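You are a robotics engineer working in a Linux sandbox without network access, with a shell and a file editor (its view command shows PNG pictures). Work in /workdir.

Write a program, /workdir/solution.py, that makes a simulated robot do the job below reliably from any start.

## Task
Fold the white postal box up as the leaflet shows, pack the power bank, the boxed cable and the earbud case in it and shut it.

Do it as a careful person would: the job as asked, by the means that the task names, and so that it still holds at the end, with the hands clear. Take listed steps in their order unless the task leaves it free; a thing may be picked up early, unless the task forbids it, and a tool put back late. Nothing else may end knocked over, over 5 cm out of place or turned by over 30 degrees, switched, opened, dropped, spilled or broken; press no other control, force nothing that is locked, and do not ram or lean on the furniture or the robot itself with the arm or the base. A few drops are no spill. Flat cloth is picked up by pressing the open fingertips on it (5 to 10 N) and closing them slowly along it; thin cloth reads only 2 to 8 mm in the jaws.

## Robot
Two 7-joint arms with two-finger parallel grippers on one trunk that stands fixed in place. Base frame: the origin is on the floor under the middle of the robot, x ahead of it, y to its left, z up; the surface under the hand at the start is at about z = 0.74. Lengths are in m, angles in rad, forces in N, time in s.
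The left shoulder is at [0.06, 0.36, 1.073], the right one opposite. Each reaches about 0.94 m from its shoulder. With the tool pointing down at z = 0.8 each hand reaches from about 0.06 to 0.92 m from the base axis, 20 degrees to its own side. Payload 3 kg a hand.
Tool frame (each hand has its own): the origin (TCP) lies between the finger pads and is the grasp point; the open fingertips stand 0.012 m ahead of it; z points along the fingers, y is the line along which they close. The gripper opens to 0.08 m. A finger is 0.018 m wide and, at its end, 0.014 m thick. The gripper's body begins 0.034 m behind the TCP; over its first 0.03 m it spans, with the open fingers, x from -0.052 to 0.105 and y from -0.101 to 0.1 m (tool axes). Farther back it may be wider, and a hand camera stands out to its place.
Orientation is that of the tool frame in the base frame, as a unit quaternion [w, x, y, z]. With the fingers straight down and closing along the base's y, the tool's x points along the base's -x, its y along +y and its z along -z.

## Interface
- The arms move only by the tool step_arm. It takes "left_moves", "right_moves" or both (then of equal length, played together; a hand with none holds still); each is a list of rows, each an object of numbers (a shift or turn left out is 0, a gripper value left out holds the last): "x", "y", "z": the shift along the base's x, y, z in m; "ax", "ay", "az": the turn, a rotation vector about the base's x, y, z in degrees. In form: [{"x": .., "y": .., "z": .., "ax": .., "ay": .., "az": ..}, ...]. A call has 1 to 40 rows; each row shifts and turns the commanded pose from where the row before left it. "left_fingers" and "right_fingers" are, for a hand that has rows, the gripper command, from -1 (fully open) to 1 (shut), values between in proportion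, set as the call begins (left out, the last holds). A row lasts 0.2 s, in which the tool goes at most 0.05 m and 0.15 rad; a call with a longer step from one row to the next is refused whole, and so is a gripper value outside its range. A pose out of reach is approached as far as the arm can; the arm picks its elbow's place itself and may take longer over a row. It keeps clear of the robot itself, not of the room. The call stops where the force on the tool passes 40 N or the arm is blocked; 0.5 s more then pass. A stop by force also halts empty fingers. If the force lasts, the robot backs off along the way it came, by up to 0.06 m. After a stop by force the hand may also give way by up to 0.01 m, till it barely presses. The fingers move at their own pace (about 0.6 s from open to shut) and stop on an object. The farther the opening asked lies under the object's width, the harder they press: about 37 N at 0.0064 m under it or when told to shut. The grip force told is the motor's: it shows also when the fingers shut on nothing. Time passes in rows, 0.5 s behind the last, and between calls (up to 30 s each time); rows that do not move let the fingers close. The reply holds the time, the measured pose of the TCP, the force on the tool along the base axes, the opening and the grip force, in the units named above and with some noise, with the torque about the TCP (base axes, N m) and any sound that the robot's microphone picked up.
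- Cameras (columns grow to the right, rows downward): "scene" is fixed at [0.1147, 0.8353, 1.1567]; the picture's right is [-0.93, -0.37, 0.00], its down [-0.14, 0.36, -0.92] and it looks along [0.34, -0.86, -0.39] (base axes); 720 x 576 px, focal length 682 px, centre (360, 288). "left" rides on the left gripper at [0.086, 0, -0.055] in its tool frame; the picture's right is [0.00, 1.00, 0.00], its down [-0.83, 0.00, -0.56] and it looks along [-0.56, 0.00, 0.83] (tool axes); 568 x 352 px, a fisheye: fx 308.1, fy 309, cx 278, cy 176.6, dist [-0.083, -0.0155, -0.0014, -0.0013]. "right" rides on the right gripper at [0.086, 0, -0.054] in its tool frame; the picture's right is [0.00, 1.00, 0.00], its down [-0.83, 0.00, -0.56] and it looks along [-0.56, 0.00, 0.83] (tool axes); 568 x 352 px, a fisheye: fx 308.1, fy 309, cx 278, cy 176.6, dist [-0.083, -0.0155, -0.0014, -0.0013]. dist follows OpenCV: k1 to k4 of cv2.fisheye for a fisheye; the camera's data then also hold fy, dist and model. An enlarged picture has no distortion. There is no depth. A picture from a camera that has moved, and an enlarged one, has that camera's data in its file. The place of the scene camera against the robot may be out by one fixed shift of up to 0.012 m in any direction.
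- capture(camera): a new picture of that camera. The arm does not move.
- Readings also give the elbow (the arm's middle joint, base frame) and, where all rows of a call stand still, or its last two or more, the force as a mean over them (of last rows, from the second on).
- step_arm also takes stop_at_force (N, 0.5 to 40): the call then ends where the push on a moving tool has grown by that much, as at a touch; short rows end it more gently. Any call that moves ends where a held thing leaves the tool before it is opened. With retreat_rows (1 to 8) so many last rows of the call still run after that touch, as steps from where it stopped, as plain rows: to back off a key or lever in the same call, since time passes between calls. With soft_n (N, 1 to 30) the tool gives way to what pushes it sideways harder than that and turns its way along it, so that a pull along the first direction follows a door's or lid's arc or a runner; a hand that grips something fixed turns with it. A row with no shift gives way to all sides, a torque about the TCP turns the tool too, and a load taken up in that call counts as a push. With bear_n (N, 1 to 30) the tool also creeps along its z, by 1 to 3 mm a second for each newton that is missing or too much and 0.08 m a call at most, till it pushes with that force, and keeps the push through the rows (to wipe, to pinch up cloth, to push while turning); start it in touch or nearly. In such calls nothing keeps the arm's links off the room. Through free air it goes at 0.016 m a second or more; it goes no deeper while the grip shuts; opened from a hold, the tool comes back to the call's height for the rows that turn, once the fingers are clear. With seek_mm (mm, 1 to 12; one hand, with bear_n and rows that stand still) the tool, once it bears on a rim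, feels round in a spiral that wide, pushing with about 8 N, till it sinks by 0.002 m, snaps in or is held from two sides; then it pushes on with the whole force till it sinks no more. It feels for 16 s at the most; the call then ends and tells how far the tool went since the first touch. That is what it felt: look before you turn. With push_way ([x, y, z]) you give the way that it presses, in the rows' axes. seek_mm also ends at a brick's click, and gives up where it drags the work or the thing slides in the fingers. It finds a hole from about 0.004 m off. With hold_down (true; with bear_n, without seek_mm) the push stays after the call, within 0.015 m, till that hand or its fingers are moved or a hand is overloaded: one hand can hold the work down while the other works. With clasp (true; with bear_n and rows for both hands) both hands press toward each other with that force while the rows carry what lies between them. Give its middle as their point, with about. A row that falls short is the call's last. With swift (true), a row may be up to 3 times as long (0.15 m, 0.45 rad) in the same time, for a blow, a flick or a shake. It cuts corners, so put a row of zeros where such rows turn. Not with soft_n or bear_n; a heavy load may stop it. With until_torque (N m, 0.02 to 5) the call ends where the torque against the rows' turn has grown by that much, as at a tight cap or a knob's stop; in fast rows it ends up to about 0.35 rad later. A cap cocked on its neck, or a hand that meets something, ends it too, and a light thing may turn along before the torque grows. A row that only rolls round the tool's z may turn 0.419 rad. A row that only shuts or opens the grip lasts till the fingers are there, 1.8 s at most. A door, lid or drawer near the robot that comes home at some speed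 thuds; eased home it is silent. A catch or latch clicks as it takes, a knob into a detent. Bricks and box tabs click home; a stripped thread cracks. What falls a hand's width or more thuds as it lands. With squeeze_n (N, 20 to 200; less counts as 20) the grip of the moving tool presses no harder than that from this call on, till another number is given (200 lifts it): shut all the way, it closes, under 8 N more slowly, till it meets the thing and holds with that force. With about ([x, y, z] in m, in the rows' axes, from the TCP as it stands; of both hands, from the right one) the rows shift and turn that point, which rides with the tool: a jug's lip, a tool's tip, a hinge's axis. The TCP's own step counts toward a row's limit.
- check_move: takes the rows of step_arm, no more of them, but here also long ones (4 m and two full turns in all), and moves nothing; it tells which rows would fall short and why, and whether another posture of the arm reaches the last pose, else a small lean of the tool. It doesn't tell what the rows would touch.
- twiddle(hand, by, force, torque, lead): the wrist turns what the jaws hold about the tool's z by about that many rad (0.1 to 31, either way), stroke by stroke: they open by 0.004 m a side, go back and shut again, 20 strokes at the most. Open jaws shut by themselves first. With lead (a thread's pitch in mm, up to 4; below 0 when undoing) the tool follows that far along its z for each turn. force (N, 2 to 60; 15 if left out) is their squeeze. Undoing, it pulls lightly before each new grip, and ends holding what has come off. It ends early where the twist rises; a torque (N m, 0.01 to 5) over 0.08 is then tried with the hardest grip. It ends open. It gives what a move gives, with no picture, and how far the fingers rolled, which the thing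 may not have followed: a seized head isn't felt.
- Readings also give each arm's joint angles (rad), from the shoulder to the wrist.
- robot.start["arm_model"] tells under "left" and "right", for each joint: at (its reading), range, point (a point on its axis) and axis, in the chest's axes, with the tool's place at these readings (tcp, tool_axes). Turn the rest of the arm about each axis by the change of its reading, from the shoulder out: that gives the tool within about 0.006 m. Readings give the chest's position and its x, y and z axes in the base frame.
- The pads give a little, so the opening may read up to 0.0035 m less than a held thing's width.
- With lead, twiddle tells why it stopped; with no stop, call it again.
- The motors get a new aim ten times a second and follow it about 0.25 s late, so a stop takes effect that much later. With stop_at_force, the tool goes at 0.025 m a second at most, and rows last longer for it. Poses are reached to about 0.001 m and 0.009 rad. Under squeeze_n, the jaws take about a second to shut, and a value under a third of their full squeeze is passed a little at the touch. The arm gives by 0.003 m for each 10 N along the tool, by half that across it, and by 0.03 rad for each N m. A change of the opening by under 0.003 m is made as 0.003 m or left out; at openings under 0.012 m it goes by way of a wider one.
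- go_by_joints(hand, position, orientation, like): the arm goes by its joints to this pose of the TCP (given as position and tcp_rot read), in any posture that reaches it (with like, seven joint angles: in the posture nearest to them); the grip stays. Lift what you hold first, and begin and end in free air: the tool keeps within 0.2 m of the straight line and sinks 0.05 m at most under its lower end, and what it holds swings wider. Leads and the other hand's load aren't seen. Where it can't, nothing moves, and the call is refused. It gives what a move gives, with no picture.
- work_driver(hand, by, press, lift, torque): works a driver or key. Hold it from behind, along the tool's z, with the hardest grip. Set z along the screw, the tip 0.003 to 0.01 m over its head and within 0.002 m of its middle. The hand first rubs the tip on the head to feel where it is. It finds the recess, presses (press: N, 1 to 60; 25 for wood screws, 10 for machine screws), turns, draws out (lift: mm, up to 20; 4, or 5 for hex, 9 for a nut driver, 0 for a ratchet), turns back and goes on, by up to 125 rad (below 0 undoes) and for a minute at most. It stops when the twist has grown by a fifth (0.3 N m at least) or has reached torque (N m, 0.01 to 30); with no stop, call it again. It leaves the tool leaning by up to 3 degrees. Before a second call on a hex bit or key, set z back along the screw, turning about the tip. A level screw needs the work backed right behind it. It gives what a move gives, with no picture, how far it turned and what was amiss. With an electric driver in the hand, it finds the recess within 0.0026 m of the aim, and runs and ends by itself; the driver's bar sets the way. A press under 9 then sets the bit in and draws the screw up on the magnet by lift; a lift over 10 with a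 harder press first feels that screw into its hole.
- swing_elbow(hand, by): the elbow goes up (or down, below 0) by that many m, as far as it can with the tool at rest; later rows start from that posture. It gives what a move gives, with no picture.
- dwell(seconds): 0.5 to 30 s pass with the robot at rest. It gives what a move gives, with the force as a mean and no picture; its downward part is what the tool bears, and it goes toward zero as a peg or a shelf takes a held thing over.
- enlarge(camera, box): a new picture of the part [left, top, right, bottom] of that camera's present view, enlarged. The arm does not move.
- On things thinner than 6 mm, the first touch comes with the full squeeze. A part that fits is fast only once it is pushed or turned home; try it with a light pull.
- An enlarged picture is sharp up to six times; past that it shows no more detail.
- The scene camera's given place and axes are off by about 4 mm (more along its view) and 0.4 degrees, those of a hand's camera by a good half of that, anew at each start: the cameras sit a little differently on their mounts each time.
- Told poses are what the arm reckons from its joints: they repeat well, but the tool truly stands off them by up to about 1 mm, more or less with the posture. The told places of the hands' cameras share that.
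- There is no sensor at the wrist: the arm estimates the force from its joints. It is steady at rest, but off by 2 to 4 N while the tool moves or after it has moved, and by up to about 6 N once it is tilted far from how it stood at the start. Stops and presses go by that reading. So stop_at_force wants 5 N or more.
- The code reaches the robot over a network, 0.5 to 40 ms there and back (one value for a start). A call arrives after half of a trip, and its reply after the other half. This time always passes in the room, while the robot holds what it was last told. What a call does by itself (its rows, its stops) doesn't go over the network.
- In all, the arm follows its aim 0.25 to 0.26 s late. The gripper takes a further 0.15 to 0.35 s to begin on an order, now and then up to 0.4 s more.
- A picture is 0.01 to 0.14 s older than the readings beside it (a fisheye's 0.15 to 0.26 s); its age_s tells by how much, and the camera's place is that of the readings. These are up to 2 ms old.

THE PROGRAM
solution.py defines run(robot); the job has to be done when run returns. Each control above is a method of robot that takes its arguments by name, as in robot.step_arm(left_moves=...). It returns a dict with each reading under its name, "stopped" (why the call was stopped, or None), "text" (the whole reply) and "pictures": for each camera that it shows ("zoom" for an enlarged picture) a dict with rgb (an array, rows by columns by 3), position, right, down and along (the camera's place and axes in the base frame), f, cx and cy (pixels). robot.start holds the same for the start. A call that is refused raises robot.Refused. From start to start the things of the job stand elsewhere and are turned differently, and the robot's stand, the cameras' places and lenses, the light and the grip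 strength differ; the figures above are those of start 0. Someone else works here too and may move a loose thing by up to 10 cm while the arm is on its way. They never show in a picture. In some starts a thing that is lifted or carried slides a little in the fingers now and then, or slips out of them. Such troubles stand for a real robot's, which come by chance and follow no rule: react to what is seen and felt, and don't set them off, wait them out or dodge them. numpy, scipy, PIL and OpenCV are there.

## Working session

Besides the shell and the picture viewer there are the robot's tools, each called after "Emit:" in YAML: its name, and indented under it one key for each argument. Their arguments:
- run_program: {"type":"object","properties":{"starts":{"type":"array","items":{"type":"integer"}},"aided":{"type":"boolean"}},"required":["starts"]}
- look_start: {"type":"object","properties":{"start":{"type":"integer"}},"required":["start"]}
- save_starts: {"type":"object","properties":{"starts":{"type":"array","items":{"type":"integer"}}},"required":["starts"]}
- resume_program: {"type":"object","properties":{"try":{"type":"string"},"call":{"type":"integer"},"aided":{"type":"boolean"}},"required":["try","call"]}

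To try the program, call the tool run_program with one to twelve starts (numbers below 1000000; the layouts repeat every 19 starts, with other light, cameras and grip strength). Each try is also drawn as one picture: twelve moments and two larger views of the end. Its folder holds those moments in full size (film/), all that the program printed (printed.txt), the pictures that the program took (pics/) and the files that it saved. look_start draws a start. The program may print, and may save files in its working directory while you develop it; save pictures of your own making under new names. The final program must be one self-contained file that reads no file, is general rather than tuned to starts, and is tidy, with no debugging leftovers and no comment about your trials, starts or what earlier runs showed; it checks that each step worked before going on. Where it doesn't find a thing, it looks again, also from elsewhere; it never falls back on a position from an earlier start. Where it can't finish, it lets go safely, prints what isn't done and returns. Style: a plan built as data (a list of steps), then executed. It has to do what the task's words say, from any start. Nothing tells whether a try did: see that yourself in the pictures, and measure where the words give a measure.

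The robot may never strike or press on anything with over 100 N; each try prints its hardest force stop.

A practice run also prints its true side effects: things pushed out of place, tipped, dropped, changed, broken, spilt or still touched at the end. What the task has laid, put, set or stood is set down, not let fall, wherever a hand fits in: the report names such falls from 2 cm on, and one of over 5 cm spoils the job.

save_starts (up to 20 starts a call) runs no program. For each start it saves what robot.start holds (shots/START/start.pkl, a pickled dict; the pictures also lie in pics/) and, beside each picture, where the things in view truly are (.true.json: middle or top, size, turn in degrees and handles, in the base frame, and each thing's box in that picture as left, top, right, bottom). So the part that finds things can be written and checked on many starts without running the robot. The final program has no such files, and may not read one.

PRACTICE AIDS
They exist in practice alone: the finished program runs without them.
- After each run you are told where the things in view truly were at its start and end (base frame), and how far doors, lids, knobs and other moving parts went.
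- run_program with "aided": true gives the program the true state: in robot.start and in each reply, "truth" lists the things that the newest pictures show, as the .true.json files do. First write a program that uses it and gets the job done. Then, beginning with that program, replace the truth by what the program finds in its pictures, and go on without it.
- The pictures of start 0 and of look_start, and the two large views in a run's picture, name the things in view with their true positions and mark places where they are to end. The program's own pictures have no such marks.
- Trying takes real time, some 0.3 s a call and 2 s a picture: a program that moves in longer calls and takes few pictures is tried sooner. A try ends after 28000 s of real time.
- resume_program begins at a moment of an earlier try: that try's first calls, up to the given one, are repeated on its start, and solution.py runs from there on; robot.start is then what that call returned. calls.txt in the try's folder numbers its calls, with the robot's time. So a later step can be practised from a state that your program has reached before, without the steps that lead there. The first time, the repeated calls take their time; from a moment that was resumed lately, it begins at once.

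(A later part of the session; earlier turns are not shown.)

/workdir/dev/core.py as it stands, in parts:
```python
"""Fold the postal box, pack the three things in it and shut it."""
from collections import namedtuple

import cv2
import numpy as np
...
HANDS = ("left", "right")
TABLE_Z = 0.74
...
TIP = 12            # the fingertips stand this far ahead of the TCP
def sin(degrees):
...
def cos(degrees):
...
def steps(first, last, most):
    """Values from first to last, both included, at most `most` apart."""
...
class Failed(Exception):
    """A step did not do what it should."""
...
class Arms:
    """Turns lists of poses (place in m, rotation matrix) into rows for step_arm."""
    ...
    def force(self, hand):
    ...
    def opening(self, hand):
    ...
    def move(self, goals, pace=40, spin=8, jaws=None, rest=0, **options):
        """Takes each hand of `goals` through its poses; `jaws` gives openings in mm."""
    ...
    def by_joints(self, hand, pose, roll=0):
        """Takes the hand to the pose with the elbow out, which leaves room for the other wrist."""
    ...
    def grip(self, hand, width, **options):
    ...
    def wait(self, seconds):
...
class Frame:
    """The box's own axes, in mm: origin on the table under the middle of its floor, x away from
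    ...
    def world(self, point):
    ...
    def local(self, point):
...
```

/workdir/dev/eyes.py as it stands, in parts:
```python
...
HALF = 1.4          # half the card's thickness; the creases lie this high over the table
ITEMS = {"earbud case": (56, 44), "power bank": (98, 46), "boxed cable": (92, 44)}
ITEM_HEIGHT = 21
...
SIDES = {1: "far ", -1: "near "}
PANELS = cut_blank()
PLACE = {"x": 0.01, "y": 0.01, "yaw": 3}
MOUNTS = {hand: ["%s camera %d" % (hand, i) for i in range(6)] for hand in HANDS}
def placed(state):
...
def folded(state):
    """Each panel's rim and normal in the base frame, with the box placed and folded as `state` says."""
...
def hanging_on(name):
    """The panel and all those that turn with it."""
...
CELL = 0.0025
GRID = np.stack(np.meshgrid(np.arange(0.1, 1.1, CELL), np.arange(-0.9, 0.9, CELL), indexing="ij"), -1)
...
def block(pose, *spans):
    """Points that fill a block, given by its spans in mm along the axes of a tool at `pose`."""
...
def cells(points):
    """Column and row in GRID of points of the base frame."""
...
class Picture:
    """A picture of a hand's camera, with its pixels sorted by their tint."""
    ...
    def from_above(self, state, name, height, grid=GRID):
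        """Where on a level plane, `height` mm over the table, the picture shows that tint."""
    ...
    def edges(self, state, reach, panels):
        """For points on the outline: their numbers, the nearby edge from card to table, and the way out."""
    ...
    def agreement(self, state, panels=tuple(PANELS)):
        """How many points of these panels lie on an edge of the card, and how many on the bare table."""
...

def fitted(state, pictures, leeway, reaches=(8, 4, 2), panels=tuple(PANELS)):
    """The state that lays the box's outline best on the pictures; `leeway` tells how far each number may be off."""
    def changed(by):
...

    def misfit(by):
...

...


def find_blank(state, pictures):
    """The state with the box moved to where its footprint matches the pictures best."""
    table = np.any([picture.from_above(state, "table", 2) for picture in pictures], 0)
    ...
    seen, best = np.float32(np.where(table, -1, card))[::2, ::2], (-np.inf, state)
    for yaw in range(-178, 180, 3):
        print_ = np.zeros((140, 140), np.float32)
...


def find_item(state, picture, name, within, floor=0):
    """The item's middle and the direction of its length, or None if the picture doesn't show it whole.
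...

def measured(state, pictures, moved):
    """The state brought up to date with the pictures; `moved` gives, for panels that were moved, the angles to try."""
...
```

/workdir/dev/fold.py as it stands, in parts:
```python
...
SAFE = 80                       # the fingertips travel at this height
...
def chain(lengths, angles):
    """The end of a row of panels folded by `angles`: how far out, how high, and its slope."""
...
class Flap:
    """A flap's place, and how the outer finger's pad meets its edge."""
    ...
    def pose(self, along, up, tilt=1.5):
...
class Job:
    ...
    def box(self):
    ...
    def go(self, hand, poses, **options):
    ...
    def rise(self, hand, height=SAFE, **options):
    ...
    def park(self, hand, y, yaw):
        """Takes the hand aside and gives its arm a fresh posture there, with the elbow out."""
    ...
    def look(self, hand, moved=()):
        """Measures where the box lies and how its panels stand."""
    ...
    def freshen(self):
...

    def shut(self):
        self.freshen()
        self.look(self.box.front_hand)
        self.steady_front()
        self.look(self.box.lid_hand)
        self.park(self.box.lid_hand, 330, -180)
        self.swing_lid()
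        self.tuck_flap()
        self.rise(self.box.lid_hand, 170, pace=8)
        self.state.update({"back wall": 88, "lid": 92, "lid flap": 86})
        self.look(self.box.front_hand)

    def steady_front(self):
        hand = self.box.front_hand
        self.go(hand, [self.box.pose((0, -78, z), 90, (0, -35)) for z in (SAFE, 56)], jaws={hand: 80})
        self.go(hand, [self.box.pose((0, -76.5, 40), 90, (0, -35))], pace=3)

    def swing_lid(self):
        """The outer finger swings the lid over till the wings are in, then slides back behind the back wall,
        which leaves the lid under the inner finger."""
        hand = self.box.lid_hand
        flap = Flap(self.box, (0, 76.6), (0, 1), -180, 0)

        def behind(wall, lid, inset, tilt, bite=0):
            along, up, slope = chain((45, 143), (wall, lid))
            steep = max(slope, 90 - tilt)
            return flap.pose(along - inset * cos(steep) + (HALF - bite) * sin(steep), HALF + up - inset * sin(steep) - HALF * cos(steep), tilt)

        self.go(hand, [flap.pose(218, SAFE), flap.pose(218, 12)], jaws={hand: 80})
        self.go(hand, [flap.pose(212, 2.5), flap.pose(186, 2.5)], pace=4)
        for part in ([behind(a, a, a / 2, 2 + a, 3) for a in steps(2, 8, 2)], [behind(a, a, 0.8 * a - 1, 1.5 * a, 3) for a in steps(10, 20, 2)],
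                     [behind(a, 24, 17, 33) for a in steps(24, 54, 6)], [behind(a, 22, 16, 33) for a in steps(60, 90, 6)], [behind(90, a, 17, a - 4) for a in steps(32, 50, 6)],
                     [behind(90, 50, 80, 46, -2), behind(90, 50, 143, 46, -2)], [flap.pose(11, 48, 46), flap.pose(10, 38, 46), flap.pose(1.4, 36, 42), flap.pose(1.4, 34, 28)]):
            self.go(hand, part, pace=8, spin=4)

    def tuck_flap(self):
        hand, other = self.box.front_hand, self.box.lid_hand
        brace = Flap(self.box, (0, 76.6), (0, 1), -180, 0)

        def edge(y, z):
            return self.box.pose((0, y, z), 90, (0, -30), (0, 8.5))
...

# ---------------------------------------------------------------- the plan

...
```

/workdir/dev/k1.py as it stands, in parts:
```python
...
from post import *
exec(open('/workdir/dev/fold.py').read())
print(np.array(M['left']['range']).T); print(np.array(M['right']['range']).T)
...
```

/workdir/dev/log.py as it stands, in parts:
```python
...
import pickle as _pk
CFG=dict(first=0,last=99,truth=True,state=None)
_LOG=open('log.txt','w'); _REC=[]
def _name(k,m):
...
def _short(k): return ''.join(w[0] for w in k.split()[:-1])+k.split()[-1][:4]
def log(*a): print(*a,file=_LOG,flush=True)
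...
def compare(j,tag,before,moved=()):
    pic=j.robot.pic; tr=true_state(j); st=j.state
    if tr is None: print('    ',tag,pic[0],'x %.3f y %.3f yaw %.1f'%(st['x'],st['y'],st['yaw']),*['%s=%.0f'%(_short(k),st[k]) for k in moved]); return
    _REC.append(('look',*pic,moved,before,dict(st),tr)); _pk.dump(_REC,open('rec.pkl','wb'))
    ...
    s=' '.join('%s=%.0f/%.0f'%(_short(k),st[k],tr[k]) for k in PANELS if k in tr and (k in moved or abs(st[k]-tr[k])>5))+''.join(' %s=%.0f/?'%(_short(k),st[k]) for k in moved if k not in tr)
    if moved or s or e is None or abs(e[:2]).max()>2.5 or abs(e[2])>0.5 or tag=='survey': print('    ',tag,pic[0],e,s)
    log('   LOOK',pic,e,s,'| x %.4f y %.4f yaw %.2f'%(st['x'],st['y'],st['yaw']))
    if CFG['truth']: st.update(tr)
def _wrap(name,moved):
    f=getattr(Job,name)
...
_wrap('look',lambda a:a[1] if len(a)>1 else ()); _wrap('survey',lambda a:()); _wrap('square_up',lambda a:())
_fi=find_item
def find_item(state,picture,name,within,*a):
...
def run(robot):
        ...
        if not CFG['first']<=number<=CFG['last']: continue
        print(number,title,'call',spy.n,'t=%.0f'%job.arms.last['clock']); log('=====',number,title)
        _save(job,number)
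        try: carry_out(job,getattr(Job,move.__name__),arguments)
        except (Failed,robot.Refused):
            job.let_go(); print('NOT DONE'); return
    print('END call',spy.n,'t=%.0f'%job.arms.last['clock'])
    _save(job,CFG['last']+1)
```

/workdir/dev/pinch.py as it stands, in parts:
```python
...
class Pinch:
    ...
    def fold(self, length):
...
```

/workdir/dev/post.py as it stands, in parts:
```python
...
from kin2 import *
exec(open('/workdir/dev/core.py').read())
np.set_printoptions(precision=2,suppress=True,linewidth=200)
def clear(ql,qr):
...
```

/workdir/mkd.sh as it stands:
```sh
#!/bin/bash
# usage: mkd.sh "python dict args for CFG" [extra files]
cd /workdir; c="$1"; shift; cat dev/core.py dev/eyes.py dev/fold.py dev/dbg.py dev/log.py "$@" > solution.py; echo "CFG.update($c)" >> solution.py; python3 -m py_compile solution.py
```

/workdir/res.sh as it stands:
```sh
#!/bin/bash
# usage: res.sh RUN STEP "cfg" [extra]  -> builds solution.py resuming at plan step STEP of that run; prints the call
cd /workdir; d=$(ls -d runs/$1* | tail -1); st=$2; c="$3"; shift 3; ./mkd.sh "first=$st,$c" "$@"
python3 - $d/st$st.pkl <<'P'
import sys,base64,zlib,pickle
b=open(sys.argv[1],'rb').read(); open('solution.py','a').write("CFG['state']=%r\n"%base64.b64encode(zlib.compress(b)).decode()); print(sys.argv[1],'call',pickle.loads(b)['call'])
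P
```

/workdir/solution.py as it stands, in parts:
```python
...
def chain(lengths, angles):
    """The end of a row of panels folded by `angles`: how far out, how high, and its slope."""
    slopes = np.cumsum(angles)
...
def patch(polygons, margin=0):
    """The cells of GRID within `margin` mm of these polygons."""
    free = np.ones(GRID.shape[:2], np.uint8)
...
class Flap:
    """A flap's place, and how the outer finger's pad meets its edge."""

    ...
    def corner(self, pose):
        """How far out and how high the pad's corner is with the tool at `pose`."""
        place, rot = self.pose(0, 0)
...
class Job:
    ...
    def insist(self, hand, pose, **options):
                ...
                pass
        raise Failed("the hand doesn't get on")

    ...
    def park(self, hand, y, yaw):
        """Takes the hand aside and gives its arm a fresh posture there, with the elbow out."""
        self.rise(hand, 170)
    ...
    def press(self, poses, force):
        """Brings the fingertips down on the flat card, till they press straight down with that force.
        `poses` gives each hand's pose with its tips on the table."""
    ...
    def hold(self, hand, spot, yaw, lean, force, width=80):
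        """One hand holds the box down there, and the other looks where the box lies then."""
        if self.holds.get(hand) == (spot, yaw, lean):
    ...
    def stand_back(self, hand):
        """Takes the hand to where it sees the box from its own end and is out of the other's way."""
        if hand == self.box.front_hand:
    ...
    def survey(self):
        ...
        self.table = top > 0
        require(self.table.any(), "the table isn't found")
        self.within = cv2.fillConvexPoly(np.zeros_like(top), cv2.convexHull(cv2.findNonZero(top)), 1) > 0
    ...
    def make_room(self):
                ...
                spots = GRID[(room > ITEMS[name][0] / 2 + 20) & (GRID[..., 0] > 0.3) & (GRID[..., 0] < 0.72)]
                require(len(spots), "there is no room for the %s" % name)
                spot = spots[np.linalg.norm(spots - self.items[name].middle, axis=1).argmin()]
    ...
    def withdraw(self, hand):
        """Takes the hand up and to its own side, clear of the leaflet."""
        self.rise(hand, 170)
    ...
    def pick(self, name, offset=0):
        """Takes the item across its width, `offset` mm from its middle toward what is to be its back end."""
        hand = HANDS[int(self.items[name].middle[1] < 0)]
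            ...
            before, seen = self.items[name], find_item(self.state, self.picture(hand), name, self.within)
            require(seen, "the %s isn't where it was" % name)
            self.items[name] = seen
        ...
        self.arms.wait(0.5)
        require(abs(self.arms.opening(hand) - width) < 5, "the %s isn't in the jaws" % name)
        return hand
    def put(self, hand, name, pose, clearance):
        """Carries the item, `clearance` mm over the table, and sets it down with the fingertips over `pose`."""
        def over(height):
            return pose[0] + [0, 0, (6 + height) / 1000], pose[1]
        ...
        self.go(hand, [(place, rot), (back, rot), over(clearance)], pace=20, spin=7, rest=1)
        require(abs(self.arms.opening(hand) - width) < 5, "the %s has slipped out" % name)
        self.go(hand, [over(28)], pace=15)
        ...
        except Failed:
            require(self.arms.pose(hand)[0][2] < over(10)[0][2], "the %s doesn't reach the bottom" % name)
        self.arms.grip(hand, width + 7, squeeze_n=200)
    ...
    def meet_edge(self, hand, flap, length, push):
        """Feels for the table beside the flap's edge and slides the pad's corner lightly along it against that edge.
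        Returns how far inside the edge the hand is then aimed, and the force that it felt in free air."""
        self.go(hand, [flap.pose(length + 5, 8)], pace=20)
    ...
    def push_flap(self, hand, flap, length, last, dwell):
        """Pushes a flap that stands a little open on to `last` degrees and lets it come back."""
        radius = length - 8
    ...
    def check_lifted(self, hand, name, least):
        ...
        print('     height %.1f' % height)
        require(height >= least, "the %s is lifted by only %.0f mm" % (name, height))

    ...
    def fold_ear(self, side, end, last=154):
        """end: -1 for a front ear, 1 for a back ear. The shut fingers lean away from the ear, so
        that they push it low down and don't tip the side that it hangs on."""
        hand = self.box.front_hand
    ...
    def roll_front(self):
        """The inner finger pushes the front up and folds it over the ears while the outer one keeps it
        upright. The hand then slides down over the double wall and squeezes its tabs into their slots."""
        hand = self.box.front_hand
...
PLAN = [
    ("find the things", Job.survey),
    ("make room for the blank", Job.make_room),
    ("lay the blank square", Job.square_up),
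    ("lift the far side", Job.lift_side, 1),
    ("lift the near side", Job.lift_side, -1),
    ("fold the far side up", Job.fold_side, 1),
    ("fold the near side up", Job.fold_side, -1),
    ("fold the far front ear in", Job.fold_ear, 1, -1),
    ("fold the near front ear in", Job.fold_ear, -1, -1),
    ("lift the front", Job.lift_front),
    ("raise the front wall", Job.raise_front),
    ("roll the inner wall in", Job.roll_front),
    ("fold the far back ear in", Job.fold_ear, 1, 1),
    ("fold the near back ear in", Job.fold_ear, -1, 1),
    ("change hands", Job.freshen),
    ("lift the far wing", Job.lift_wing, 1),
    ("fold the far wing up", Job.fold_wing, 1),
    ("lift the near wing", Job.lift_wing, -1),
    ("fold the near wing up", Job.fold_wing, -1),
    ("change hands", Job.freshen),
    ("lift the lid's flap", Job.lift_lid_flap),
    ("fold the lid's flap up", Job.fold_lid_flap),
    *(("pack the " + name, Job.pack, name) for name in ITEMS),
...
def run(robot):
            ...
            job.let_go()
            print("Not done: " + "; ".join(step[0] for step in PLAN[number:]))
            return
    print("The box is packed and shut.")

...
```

```bash
cd /workdir && python3 - <<'P'
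p='/workdir/dev/fold.py'; s=open(p).read()
a=s.index("    def shut(self):"); b=s.index("# ---------------------------------------------------------------- the plan")
s=s[:a]+'''    def shut(self):
        self.freshen()
        self.look(self.box.front_hand)
        self.steady_front()
        self.look(self.box.lid_hand)
        self.park(self.box.lid_hand, 330, -180)
        self.swing_lid()
        self.tuck_flap()
        self.rise(self.box.lid_hand, 170, pace=8)
        self.state.update({"back wall": 88, "lid": 92, "lid flap": 86})
        self.look(self.box.front_hand)

    def steady_front(self):
        """The front hand bears on the front wall's top, leaning well back to let the lid's flap pass."""
        hand = self.box.front_hand
        self.go(hand, [self.box.pose((0, -78, z), 90, (0, -40)) for z in (SAFE, 56)], jaws={hand: 80})
        self.go(hand, [self.box.pose((0, -76.5, 40), 90, (0, -40))], pace=3)

    def swing_lid(self):
        """The outer finger swings the lid over till the wings are in, then slides back behind the back wall,
        which leaves the lid under the inner finger."""
        hand = self.box.lid_hand
        flap = Flap(self.box, (0, 76.6), (0, 1), -180, 0)

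        def behind(wall, lid, inset, tilt, bite=0):
            along, up, slope = chain((45, 143), (wall, lid))
            steep = max(slope, 90 - tilt)
            return flap.pose(along - inset * cos(steep) + (HALF - bite) * sin(steep), HALF + up - inset * sin(steep) - HALF * cos(steep), tilt)

        self.go(hand, [flap.pose(218, SAFE), flap.pose(218, 12)], jaws={hand: 80})
        self.go(hand, [flap.pose(212, 2.5), flap.pose(186, 2.5)], pace=4)
        self.go(hand, [*(behind(a, a, a / 2, 2 + a, 3) for a in steps(2, 8, 2)), *(behind(a, a, 0.8 * a - 1, 1.5 * a, 3) for a in steps(10, 20, 2)),
                       *(behind(a, 24, 17, 33) for a in steps(24, 54, 6)), *(behind(a, 22, 16, 33) for a in steps(60, 90, 6)),
                       *(behind(90, a, 17, a - 4) for a in steps(32, 48, 6))], pace=8, spin=4)
        self.go(self.box.front_hand, [self.box.pose((0, y, 56), 90, (0, -40)) for y in (-84, -125)], pace=10)
        self.go(hand, [behind(90, 50, 80, 46, -2), behind(90, 50, 143, 46, -2), flap.pose(11, 48, 46), flap.pose(10, 38, 46)], pace=8, spin=4)
        self.go(hand, [flap.pose(1.4, 36, 42), flap.pose(1.4, 35, 30)], pace=4, spin=3)

    def tuck_flap(self):
        """The sides of the front hand's fingers lead the flap's edge in over the front wall, and the lid is pressed home."""
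        hand, other = self.box.front_hand, self.box.lid_hand
        brace = Flap(self.box, (0, 76.6), (0, 1), -180, 0)

        def edge(y, z):
            return self.box.pose((0, y, z), 90, (0, -22), (0, 8.5))

        self.go(hand, [edge(-108, 66)], pace=10)
        self.go(hand, [edge(-88, 65), edge(-76, 59)], pace=3)
        self.go(hand, [edge(-60, 56)], pace=3)
        self.arms.move({hand: [edge(-60, 56), edge(-63, 56)], other: [brace.pose(1.4, 34, 24), brace.pose(1.4, 33, 18)]}, pace=1.5, spin=2)
        self.go(hand, [edge(-90, 60), edge(-130, 90)], pace=10)
        self.go(other, [brace.pose(1.4, 31, 12)], pace=2, spin=2)
        self.arms.wait(10)


'''+s[b:]
open(p,'w').write(s)
P
cat >> dev/x2.py <<'E'
_s=Job.swing_lid
def swing_lid(j): TRACE.append(1); _s(j)
Job.swing_lid=swing_lid
E
./res.sh 078 25 "truth=False" dev/x2.py
```

```text
runs/078_start7/st25.pkl call 552
```

Emit:
resume_program:
  try: "078_start7"
  call: 552
  aided: true

```text
start 7: the program ran to its end; ended at 913 s after 48 calls; force stops 0; side effects: none; picture: runs/084_start7/film.png
truly, at the start (base frame, m): white postal box middle [0.511, 0.1, 0.741], turned 178.0 degrees; power bank middle [0.564, 0.424, 0.75], turned -126.0 degrees; white postal box inside top [0.511, 0.098, 0.743], turned 178.0 degrees; boxed cable middle [0.449, -0.3, 0.75], turned -57.0 degrees; earbud case middle [0.679, -0.266, 0.75], turned -43.0 degrees; white postal box lid flap middle [0.501, -0.183, 0.741], turned to 0.0 degrees (shut 90.0, open 0.0); white postal box left lid wing middle [0.618, -0.101, 0.741], turned to 0.0 degrees (shut 90.0, open 0.0); white postal box inner wall middle [0.516, 0.25, 0.741], turned to 0.0 degrees (shut 90.0, open 0.0); white postal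 box lid middle [0.504, -0.094, 0.741], turned to 0.0 degrees (shut 90.0, open 0.0); white postal box wall top middle [0.516, 0.225, 0.741], turned to -0.0 degrees (shut 90.0, open 0.0); white postal box front wall middle [0.515, 0.199, 0.741], turned to -0.0 degrees (shut 90.0, open 0.0); white postal box left front ear middle [0.639, 0.197, 0.741], turned to -0.0 degrees (shut 90.0, open 0.0); white postal box right front ear middle [0.391, 0.206, 0.741], turned to -0.0 degrees (shut 90.0, open 0.0); white postal box right lid wing middle [0.39, -0.092, 0.741], turned to 0.0 degrees (shut 90.0, open 0.0); white postal box left back ear middle [0.631, -0.003, 0.741], turned to 0.0 degrees (shut 90.0, open 0.0); white postal box back wall middle [0.507, 0.0, 0.741], turned to -0.0 degrees (shut 90.0, open 0.0)
truly, at the end (base frame, m): white postal box middle [0.504, 0.069, 0.741], turned 180.0 degrees; white postal box lid middle [0.504, 0.061, 0.79], turned to 90.5 degrees (shut 90.0, open 0.0); white postal box wall top middle [0.505, 0.142, 0.787], turned to 81.5 degrees (shut 90.0, open 0.0); white postal box lid flap middle [0.505, 0.134, 0.774], turned to 88.5 degrees (shut 90.0, open 0.0); white postal box back wall middle [0.504, -0.009, 0.764], turned to 87.0 degrees (shut 90.0, open 0.0); white postal box front wall middle [0.505, 0.146, 0.764], turned to 89.4 degrees (shut 90.0, open 0.0); white postal box inner wall middle [0.505, 0.138, 0.765], turned to 97.5 degrees (shut 90.0, open 0.0); white postal box left front ear middle [0.578, 0.142, 0.764], turned to 89.6 degrees (shut 90.0, open 0.0); white postal box right lid wing middle [0.409, 0.065, 0.773], turned to 94.4 degrees (shut 90.0, open 0.0); white postal box left lid wing middle [0.6, 0.065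, 0.773], turned to 93.4 degrees (shut 90.0, open 0.0); white postal box right side middle [0.403, 0.069, 0.764], turned to 89.7 degrees (shut 90.0, open 0.0); white postal box left side middle [0.606, 0.068, 0.764], turned to 89.1 degrees (shut 90.0, open 0.0); box leaflet middle [0.854, 0.015, 0.873], turned -93.0 degrees
truly, parts that move: white postal box lid flap turns from 90 (shut) to 0 (open) degrees: 0 at the start, 0 to 124.8 on the way, 88.5 at the end; white postal box left lid wing turns from 90 (shut) to 0 (open) degrees: 0 at the start, 0 to 93.5 on the way, 93.4 at the end; white postal box inner wall turns from 90 (shut) to 0 (open) degrees: 0 at the start, 0 to 97.6 on the way, 97.5 at the end; white postal box lid turns from 90 (shut) to 0 (open) degrees: 0 at the start, 0 to 90.5 on the way, 90.5 at the end; white postal box wall top turns from 90 (shut) to 0 (open) degrees: -0 at the start, -0 to 81.5 on the way, 81.5 at the end; white postal box front wall turns from 90 (shut) to 0 (open) degrees: -0 at the start, -0 to 90.6 on the way, 89.4 at the end; white postal box left front ear turns from 90 (shut) to 0 (open) degrees: -0 at the start, -0 to 90.8 on the way, 89.6 at the end; white postal box right front ear turns from 90 (shut) to 0 (open) degrees: -0 at the start, -0 to -0 on the way, -0 at the end
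25 shut the lid call 552 t=836
  569 w-0 l0 f59 hinge [264.6   1.4] edge [283.4  33.2] W [-75.3  48.7] [-5. 24.] L [255.1  12.7] [-1. -0.] box [ -1.2 -26.1]
  570 w-0 l-0 f90 hinge [264.6   1.4] edge [264.7  38.4] W [-75.3  48.7] [-4. 24.] L [225.9   3.4] [8. 3.] box [ -1.2 -26.1]
  572 w91 l47 f60 hinge [-30.  142.3] edge [-65.3 131.2] W [-75.7  48.6] [-6. 24.] L [-43.8 159. ] [-3.  0.] box [ -1.2 -26.1]
  573 w91 l47 f60 hinge [-30.  142.3] edge [-65.3 131.2] W [-124.9   56.4] [-1. -2.] L [-43.8 159. ] [-3.  0.] box [ -1.2 -26.1]
  574 w90 l44 f59 hinge [-23.7 148.7] edge [-59.6 140.1] W [-125.2   56.3] [-1. -1.] L [58.8 65.6] [-3. -0.] box [ -1.2 -26.1]
  575 w91 l65 f59 hinge [-54.2 105.2] edge [-84.5  84.1] W [-125.2   56.4] [-0. -2.] L [43.2 54.2] [-1.  0.] box [ -1.3 -34.1]
  576 w90 l65 f59 hinge [-53.9 105.7] edge [-84.3  84.6] W [-116.7   63.8] [-1. -3.] L [43.5 54.1] [-2. -1.] box [ -1.3 -35.1]
  577 w90 l63 f83 hinge [-52.  109.8] edge [-72.1  78.7] W [-85.   55.2] [-3. -4.] L [44.  55.7] [2. 2.] box [ -1.3 -35.1]
  578 w91 l62 f110 hinge [-51.2 111.5] edge [-55.9  74.8] W [-68.8  52.1] [-4. -6.] L [44.3 56.7] [3. 6.] box [ -1.3 -35.1]
  579 w91 l74 f125 hinge [-62.   83.4] edge [-49.5  48.6] W [-73.5  51.1] [-7. -8.] L [40.6 51.1] [ 6. 15.] box [ -1.3 -36.1]
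  580 w90 l82 f95 hinge [-64.8  66.5] edge [-66.9  29.6] W [-138.   87.] [-1. -3.] L [39.7 44.6] [-2. -1.] box [ -1.3 -36.1]
  581 w90 l90 f90 hinge [-66.8  45.2] edge [-66.2   8.2] W [-137.9   87. ] [-1. -3.] L [38.2 39. ] [-2. -0.] box [ -1.3 -36.1]
  583 w87 l90 f88 hinge [-63.9  52.6] edge [-66.5  15.7] W [-138.    86.9] [-1. -3.] L [ 37.9 169.4] [-2.  1.] box [ -1.3 -36.1]
  584 w87 l90 f88 hinge [-63.9  52.6] edge [-66.5  15.7] W [-124.6  170.5] [ 0. -3.] L [ 38.4 169.2] [-2. -3.] box [ -1.3 -36.1]
END call 586 t=913
```

```bash
cd /workdir && python3 - <<'P'
p='/workdir/dev/fold.py'; s=open(p).read()
s=s.replace('''                       *(behind(90, a, 17, a - 4) for a in steps(32, 48, 6))], pace=8, spin=4)
        self.go(self.box.front_hand, [self.box.pose((0, y, 56), 90, (0, -40)) for y in (-84, -125)], pace=10)
        self.go(hand, [behind(90, 50, 80, 46, -2), behind(90, 50, 143, 46, -2), flap.pose(11, 48, 46), flap.pose(10, 38, 46)], pace=8, spin=4)
        self.go(hand, [flap.pose(1.4, 36, 42), flap.pose(1.4, 35, 30)], pace=4, spin=3)
''','''                       *(behind(90, a, 17, a - 2) for a in steps(32, 48, 6))], pace=8, spin=4)
        self.go(hand, [behind(90, 48, 80, 47, -2), behind(90, 48, 143, 47, -2), flap.pose(11, 48, 47), flap.pose(10, 38, 47), flap.pose(1.4, 38, 47)], pace=8, spin=4)
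''')
s=s.replace('''        self.go(hand, [edge(-108, 66)], pace=10)
''','''        self.go(hand, [self.box.pose((0, y, 56), 90, (0, -40)) for y in (-84, -125)], pace=10)
        self.go(other, [brace.pose(1.4, 35, 28)], pace=4, spin=3)
        self.go(hand, [edge(-108, 66)], pace=10)
''')
s=s.replace("brace.pose(1.4, 31, 12)","brace.pose(1.4, 31, 9)")
open(p,'w').write(s)
P
./res.sh 078 25 "truth=False" dev/x2.py
```

```text
runs/078_start7/st25.pkl call 552
```

Emit:
resume_program:
  try: "078_start7"
  call: 552
  aided: true

```text
start 7: the program ran to its end; ended at 913 s after 48 calls; force stops 0; side effects: none; picture: runs/085_start7/film.png
truly, at the start (base frame, m): white postal box middle [0.511, 0.1, 0.741], turned 178.0 degrees; power bank middle [0.564, 0.424, 0.75], turned -126.0 degrees; white postal box inside top [0.511, 0.098, 0.743], turned 178.0 degrees; boxed cable middle [0.449, -0.3, 0.75], turned -57.0 degrees; earbud case middle [0.679, -0.266, 0.75], turned -43.0 degrees; white postal box lid flap middle [0.501, -0.183, 0.741], turned to 0.0 degrees (shut 90.0, open 0.0); white postal box left lid wing middle [0.618, -0.101, 0.741], turned to 0.0 degrees (shut 90.0, open 0.0); white postal box inner wall middle [0.516, 0.25, 0.741], turned to 0.0 degrees (shut 90.0, open 0.0); white postal box lid middle [0.504, -0.094, 0.741], turned to 0.0 degrees (shut 90.0, open 0.0); white postal box wall top middle [0.516, 0.225, 0.741], turned to -0.0 degrees (shut 90.0, open 0.0); white postal box front wall middle [0.515, 0.199, 0.741], turned to -0.0 degrees (shut 90.0, open 0.0); white postal box left front ear middle [0.639, 0.197, 0.741], turned to -0.0 degrees (shut 90.0, open 0.0); white postal box right front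 ear middle [0.391, 0.206, 0.741], turned to -0.0 degrees (shut 90.0, open 0.0); white postal box right lid wing middle [0.39, -0.092, 0.741], turned to 0.0 degrees (shut 90.0, open 0.0); white postal box left back ear middle [0.631, -0.003, 0.741], turned to 0.0 degrees (shut 90.0, open 0.0); white postal box back wall middle [0.507, 0.0, 0.741], turned to -0.0 degrees (shut 90.0, open 0.0)
truly, at the end (base frame, m): white postal box middle [0.504, 0.063, 0.741], turned 180.0 degrees; white postal box inside top [0.504, 0.061, 0.743], turned 180.0 degrees; white postal box lid middle [0.504, 0.056, 0.787], turned to 92.6 degrees (shut 90.0, open 0.0); white postal box wall top middle [0.505, 0.137, 0.787], turned to 81.5 degrees (shut 90.0, open 0.0); white postal box back wall middle [0.504, -0.015, 0.764], turned to 87.2 degrees (shut 90.0, open 0.0); white postal box lid flap middle [0.505, 0.128, 0.769], turned to 86.9 degrees (shut 90.0, open 0.0); white postal box front wall middle [0.505, 0.14, 0.764], turned to 89.4 degrees (shut 90.0, open 0.0); white postal box inner wall middle [0.505, 0.133, 0.765], turned to 97.5 degrees (shut 90.0, open 0.0); white postal box left front ear middle [0.578, 0.136, 0.764], turned to 89.6 degrees (shut 90.0, open 0.0); white postal box right lid wing middle [0.409, 0.059, 0.77], turned to 94.4 degrees (shut 90.0, open 0.0); white postal box left lid wing middle [0.6, 0.058, 0.77], turned to 93.4 degrees (shut 90.0, open 0.0); white postal box right side middle [0.403, 0.064, 0.764], turned to 89.7 degrees (shut 90.0, open 0.0); white postal box left side middle [0.606, 0.063, 0.764], turned to 89.4 degrees (shut 90.0, open 0.0); box leaflet middle [0.854, 0.015, 0.873], turned -93.0 degrees
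truly, parts that move: white postal box lid flap turns from 90 (shut) to 0 (open) degrees: 0 at the start, 0 to 122.8 on the way, 86.9 at the end; white postal box left lid wing turns from 90 (shut) to 0 (open) degrees: 0 at the start, 0 to 93.5 on the way, 93.4 at the end; white postal box inner wall turns from 90 (shut) to 0 (open) degrees: 0 at the start, 0 to 97.6 on the way, 97.5 at the end; white postal box lid turns from 90 (shut) to 0 (open) degrees: 0 at the start, 0 to 92.6 on the way, 92.6 at the end; white postal box wall top turns from 90 (shut) to 0 (open) degrees: -0 at the start, -0 to 81.5 on the way, 81.5 at the end; white postal box front wall turns from 90 (shut) to 0 (open) degrees: -0 at the start, -0 to 90.5 on the way, 89.4 at the end; white postal box left front ear turns from 90 (shut) to 0 (open) degrees: -0 at the start, -0 to 90.8 on the way, 89.6 at the end; white postal box right front ear turns from 90 (shut) to 0 (open) degrees: -0 at the start, -0 to -0 on the way, -0 at the end
25 shut the lid call 552 t=836
  569 w-0 l0 f59 hinge [264.6   1.4] edge [283.4  33.2] W [-75.9  48.9] [-3. 25.] L [254.4  12.5] [-2. -0.] box [ -1.5 -26.6]
  570 w-0 l-0 f89 hinge [264.6   1.4] edge [265.   38.4] W [-76.   48.9] [-3. 24.] L [225.3   3.2] [6. 1.] box [ -1.5 -26.6]
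  572 w91 l48 f56 hinge [-30.6 141.5] edge [-66.6 132.6] W [-76.2  48.7] [-4. 24.] L [-43.8 160. ] [-3. -0.] box [ -1.5 -26.6]
  573 w91 l46 f56 hinge [-28.5 143.9] edge [-64.6 135.9] W [-76.2  48.6] [-3. 24.] L [51.8 66.9] [-1. -0.] box [ -1.5 -26.6]
  574 w91 l46 f56 hinge [-28.3 144.1] edge [-64.4 136.1] W [-125.    56.2] [-1. -2.] L [51.5 66.9] [-2.  0.] box [ -1.5 -27.6]
  575 w90 l68 f56 hinge [-57.3  97.6] edge [-87.8  76.6] W [-124.9   56.1] [-1. -3.] L [43.  53.5] [-1.  0.] box [ -1.5 -30.6]
  576 w90 l68 f56 hinge [-57.1  98.1] edge [-87.6  77.2] W [-116.5   62.8] [-0. -3.] L [43.  53.5] [-2.  0.] box [ -1.5 -30.6]
  577 w90 l66 f84 hinge [-55.4 102.3] edge [-73.4  69.9] W [-84.4  55.5] [-3. -4.] L [43.6 55.2] [0. 4.] box [ -1.5 -30.6]
  578 w91 l65 f109 hinge [-54.5 104.6] edge [-57.6  67.7] W [-69.1  52.7] [-3. -5.] L [43.9 56.3] [2. 5.] box [ -1.5 -30.6]
  579 w90 l77 f123 hinge [-63.5  77.1] edge [-50.6  42.4] W [-72.5  52.2] [-6. -5.] L [40.8 49.1] [ 5. 11.] box [ -1.5 -31.6]
  580 w90 l82 f96 hinge [-65.3  66.5] edge [-66.9  29.6] W [-137.5   86.9] [-0. -4.] L [40.1 45.1] [0. 2.] box [ -1.5 -31.6]
  581 w90 l92 f88 hinge [-66.6  39.9] edge [-66.1   2.9] W [-137.3   86.8] [ 0. -4.] L [38.1 38.1] [0. 1.] box [ -1.5 -31.6]
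  583 w87 l93 f87 hinge [-64.2  46.8] edge [-66.3   9.9] W [-137.4   86.8] [-0. -4.] L [ 38.3 169.4] [-3. -0.] box [ -1.5 -31.6]
  584 w87 l93 f87 hinge [-64.2  46.8] edge [-66.3   9.9] W [-124.6  170.5] [ 0. -1.] L [ 39.1 169.1] [-2. -0.] box [ -1.5 -31.6]
END call 586 t=913
```

```bash
cd /workdir && cp dev/fold.py dev/fold_v3.py && cp dev/eyes.py dev/eyes_v3.py && cat > dev/fold.py <<'E'


# ---------------------------------------------------------------- the job

FINGER = 14                     # a fingertip's thickness
SAFE = 80                       # the fingertips travel at this height
FRONT = (45, 6.9, 43.5)         # front wall, wall top and inner wall
LOCKED = {"front wall": 89.5, "wall top": 82, "inner wall": 97,
          **{word + name: 90 for word in SIDES.values() for name in ("side", "front ear")}}
ANY_ANGLE = (0, 124)
BERTHS = {                      # where each item's middle is to lie, and how far behind that it is gripped
    "earbud case": (0, -27, 0), "power bank": (-49, 3, 18), "boxed cable": (49, 3, 18),
}
ROOM = Frame(0, 0, 0)
OWN_SIDE = dict(zip(HANDS, (1, -1)))
OTHER = dict(zip(HANDS, HANDS[::-1]))


def chain(lengths, angles):
    """The end of a row of panels folded by `angles`: how far out, how high, and its slope."""
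    slopes = np.cumsum(angles)
    return np.dot(lengths, cos(slopes)), np.dot(lengths, sin(slopes)), slopes[-1]


def patch(polygons, margin=0):
    """The cells of GRID within `margin` mm of these polygons."""
    free = np.ones(GRID.shape[:2], np.uint8)
    for polygon in polygons:
        cv2.fillPoly(free, [cells(polygon)], 0)
    return cv2.distanceTransform(free, cv2.DIST_L2, 5) * CELL * 1000 <= margin


def rectangle(frame, left, right, front, back):
    return frame.world([(left, front, 0), (right, front, 0), (right, back, 0), (left, back, 0)])


def footprint(state, margin):
    return patch([rim for rim, _ in folded(state).values()], margin)


def require(condition, complaint):
    if not condition:
        raise Failed(complaint)


class Flap:
    """A flap's place, and how the outer finger's pad meets its edge."""

    def __init__(self, box, hinge, out, yaw, aside, width=80):
        self.box, self.hinge, self.out = box, np.array(hinge), np.array(out)
        self.yaw, self.aside, self.width = yaw, aside, width
        self.outward = box.axes @ [*out, 0]

    def pose(self, along, up, tilt=1.5):
        """The tool's pose with the pad's corner that far out from the hinge and that high."""
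        camera = -np.array([cos(self.yaw), sin(self.yaw)])
        part = self.width / 2 * self.out + 8.5 * np.sign(self.aside) * camera
        return self.box.pose((*(self.hinge + along * self.out), up), self.yaw, self.aside * camera + tilt * self.out, part)

    def corner(self, pose):
        """How far out and how high the pad's corner is with the tool at `pose`."""
        place, rot = self.pose(0, 0)
        point = self.box.local(pose[0] + pose[1] @ rot.T @ (self.box.world((*self.hinge, 0)) - place))
        return (point[:2] - self.hinge) @ self.out, point[2]


class Job:
    def __init__(self, robot):
        self.robot, self.arms = robot, Arms(robot)
        self.state = dict.fromkeys([*PLACE, *PANELS, *MOUNTS["left"], *MOUNTS["right"]], 0.0)
        self.unsure = {}            # panels moved since the last look, and the angles that they may stand at
        self.items = {}             # where each item was last seen
        self.holds = {}             # where each hand holds the box down
        self.load = None            # the hand that carries an item, the item, and where it was taken
        self.table = self.within = self.target = None
        self.attempt = 0

    @property
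    def box(self):
        return placed(self.state)

    # ------------------------------------------------------------ getting about

    def go(self, hand, poses, **options):
        self.holds.pop(hand, None)
        self.arms.move({hand: poses}, **options)

    def insist(self, hand, pose, **options):
        """Goes on to the pose although the card, slipping between the fingers, ends the move early."""
        for _ in range(20):
            with suppress(Slipped):
                return self.go(hand, [pose], **options)
        raise Failed("the hand doesn't get on")

    def raised(self, pose, height):
        return np.array([*pose[0][:2], max(pose[0][2], TABLE_Z + (height + TIP) / 1000)]), pose[1]

    def rise(self, hand, height=SAFE, **options):
        pose = self.raised(self.arms.aim[hand], height)
        if pose[0][2] > self.arms.aim[hand][0][2] + 0.002:
            self.insist(hand, pose, **options)

    def in_lane(self, pose, y):
        """The same pose at travelling height in the lane at y, off the other hand."""
        x, _, z = self.box.local(pose[0])
        return self.raised((self.box.world((x, y, z)), pose[1]), SAFE)

    def leave(self, hand, lane):
        self.rise(hand)
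        self.go(hand, [self.in_lane(self.arms.aim[hand], lane)])

    def park(self, hand, y, yaw):
        """Takes the hand aside and gives its arm a fresh posture there, with the elbow out."""
        height = max(170, self.height("floor") + 45)
        self.rise(hand, height)
        self.go(hand, [(self.box.world((0, y, height + TIP)), self.arms.aim[hand][1])], jaws={hand: 80})
        self.arms.by_joints(hand, self.box.pose((0, y, height), yaw), 90 - abs(yaw))

    def freshen(self):
        for hand in HANDS:
            self.rise(hand, pace=15)
        self.park(self.box.lid_hand, 330, -90)
        self.park(self.box.front_hand, -125, 90)

    def press(self, hand, spot, yaw, lean, force, width=80):
        """Brings the fingertips down on the flat card, till they press straight down with that force."""
        def at(height):
            return self.box.pose((*spot, height), yaw, lean)

        self.rise(hand)
        self.go(hand, [at(SAFE)], jaws={hand: width})
        self.go(hand, [at(14)], pace=25)
        free = self.arms.force(hand) * [1, 1, 0]
        self.go(hand, [at(2 * HALF - 0.2 * force)], pace=4, rest=1)
        for _ in range(3):
            lack = [0, 0, force] - (self.arms.force(hand) - free)
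            if np.abs(lack).max() < 3:
                break
            place, rot = self.arms.aim[hand]
            self.go(hand, [(place - lack * [0.0003, 0.0003, 0.00025], rot)], pace=3, rest=1)

    def hold(self, hand, spot, yaw, lean, force, width=80):
        """One hand holds the box down there, and the other looks where the box lies then."""
        if self.holds.get(hand) != (spot, yaw, lean):
            self.stand_back(OTHER[hand])
            self.press(hand, spot, yaw, lean, force, width)
            self.look(OTHER[hand])
            off = self.arms.pose(hand)[0] - self.box.pose((*spot, 0), yaw, lean)[0]
            require(np.linalg.norm(off[:2]) < 0.008, "the box has moved")
            self.holds[hand] = spot, yaw, lean

    def let_go(self):
        """Sets down what is carried, and takes the hands off the box."""
        if self.load:
            hand, name, home = self.load
            if self.in_jaws(hand, name):
                with suppress(Failed):
                    self.put(hand, name, home, 56)
            self.load = None
        for hand in HANDS:
            self.arms.aim[hand] = self.arms.pose(hand)
            if self.arms.opening(hand) > 3:
                self.insist(hand, self.arms.aim[hand], jaws={hand: min(self.arms.opening(hand) + 7, 80)}, squeeze_n=200)
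            self.rise(hand, pace=15)

    # ------------------------------------------------------------ looking

    def picture(self, hand):
        own, other, jaw = self.arms.pose(hand), self.arms.pose(OTHER[hand]), self.arms.opening(hand) / 2
        hidden = [block(other, (-36, 36), (-104, 104), (-125, -32)), block(other, (-55, 55), (-55, 55), (-300, -50))]
        hidden += [block(own, (-11, 11), (max(jaw - 2, 30) * side, 66 * side), (-30, 13)) for side in SIDES]
        return Picture(hand, self.robot.capture(camera=hand)["pictures"][hand], self.state, hidden)

    def stand_back(self, hand):
        """Takes the hand to where it sees the box from its own end and is out of the other's way."""
        if hand == self.box.front_hand:
            view = self.box.pose((0, -125, 170), 90)
        elif self.state["lid flap"] < 45 or self.state["back wall"] > 20:
            view = self.box.pose((0, 330, 170), -90)
        else:
            view = self.box.pose((0, 220, 190), -90, (0, -15))
        place, rot = self.arms.aim[hand]
        if np.linalg.norm(place - view[0]) > 0.01 or np.abs(rot - view[1]).max() > 0.05:
            self.go(hand, [self.raised((place, rot), SAFE), (view[0], rot), view], jaws={hand: 80}, rest=1)

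    def believe(self, guess, pictures):
        """Measures where the box lies and how the panels stand that were moved, if the pictures bear that out."""
        state = measured(guess, pictures, self.unsure)
        on_edge, on_table = sum(picture.agreement(state) for picture in pictures) / len(pictures)
        require(on_edge > 50 and on_table < 60, "the box doesn't lie as expected")
        self.state, self.unsure = state, {}

    def look(self, hand):
        self.stand_back(hand)
        self.believe(self.state, [self.picture(hand)])

    def height(self, name):
        """How high the panel and what hangs on it reach over the flat card."""
        faces = folded(self.state)
        top = max(faces[panel][0][:, 2].max() for panel in hanging_on(name) if "ear" not in panel.split())
        return 1000 * (top - TABLE_Z) - HALF

    def overview(self):
        """Pictures of the whole table from high above; each attempt takes them from elsewhere."""
        pictures, y = [], 200 + 50 * (self.attempt % 3)
        self.holds.clear()
        self.arms.move({hand: [self.raised(self.arms.aim[hand], 350)] for hand in HANDS}, jaws=dict.fromkeys(HANDS, 80))
        for x, lean in ((470, 0), (410, 22)):
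            self.arms.move({hand: [ROOM.pose((x, y * side, 390), 0, (lean, 0))] for hand, side in OWN_SIDE.items()}, rest=1)
            pictures += map(self.picture, HANDS)
        return pictures

    def find_items(self, pictures):
        """Notes where the pictures show the items, and returns the names of those that they don't."""
        lost = []
        for name in ITEMS:
            places = [place for picture in pictures for place in [find_item(self.state, picture, name, self.within)] if place]
            if places:
                self.items[name] = min(places, key=lambda place: place.doubt)
            else:
                lost.append(name)
        return lost

    def survey(self):
        """Finds the blank, the table's free top and the items, and learns from the blank how the cameras sit."""
        pictures = self.overview()
        for hand, side in OWN_SIDE.items():
            self.arms.by_joints(hand, ROOM.pose((450, 200 * side, 230), -90 * side))
        self.arms.wait(0.5)
        close_ups = list(map(self.picture, HANDS))
        state = fitted(find_box(self.state, pictures, range(-178, 180, 3)), pictures, PLACE)
        mounts = {key: 2.5 if i < 3 else 0.3 for hand in HANDS for i, key in enumerate(MOUNTS[hand])}
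        self.believe(fitted(state, pictures + close_ups, {**PLACE, **mounts}, (6, 3, 2)), pictures + close_ups)

        bare = np.any([picture.from_above(self.state, "table", 0) for picture in pictures], 0) | footprint(self.state, 10)
        top = cv2.morphologyEx(np.uint8(binary_fill_holes(bare)), cv2.MORPH_OPEN, np.ones((100, 100)))
        require(top.any(), "the table isn't found")
        self.table = top > 0
        self.within = cv2.fillConvexPoly(np.zeros_like(top), cv2.convexHull(cv2.findNonZero(top)), 1) > 0
        lost = self.find_items(pictures + close_ups)
        require(not lost, "not found: " + ", ".join(lost))

    def take_stock(self):
        """After a mishap: lets go, finds the box and the items anew, and puts the box back where it is worked."""
        self.let_go()
        if not self.target:
            return
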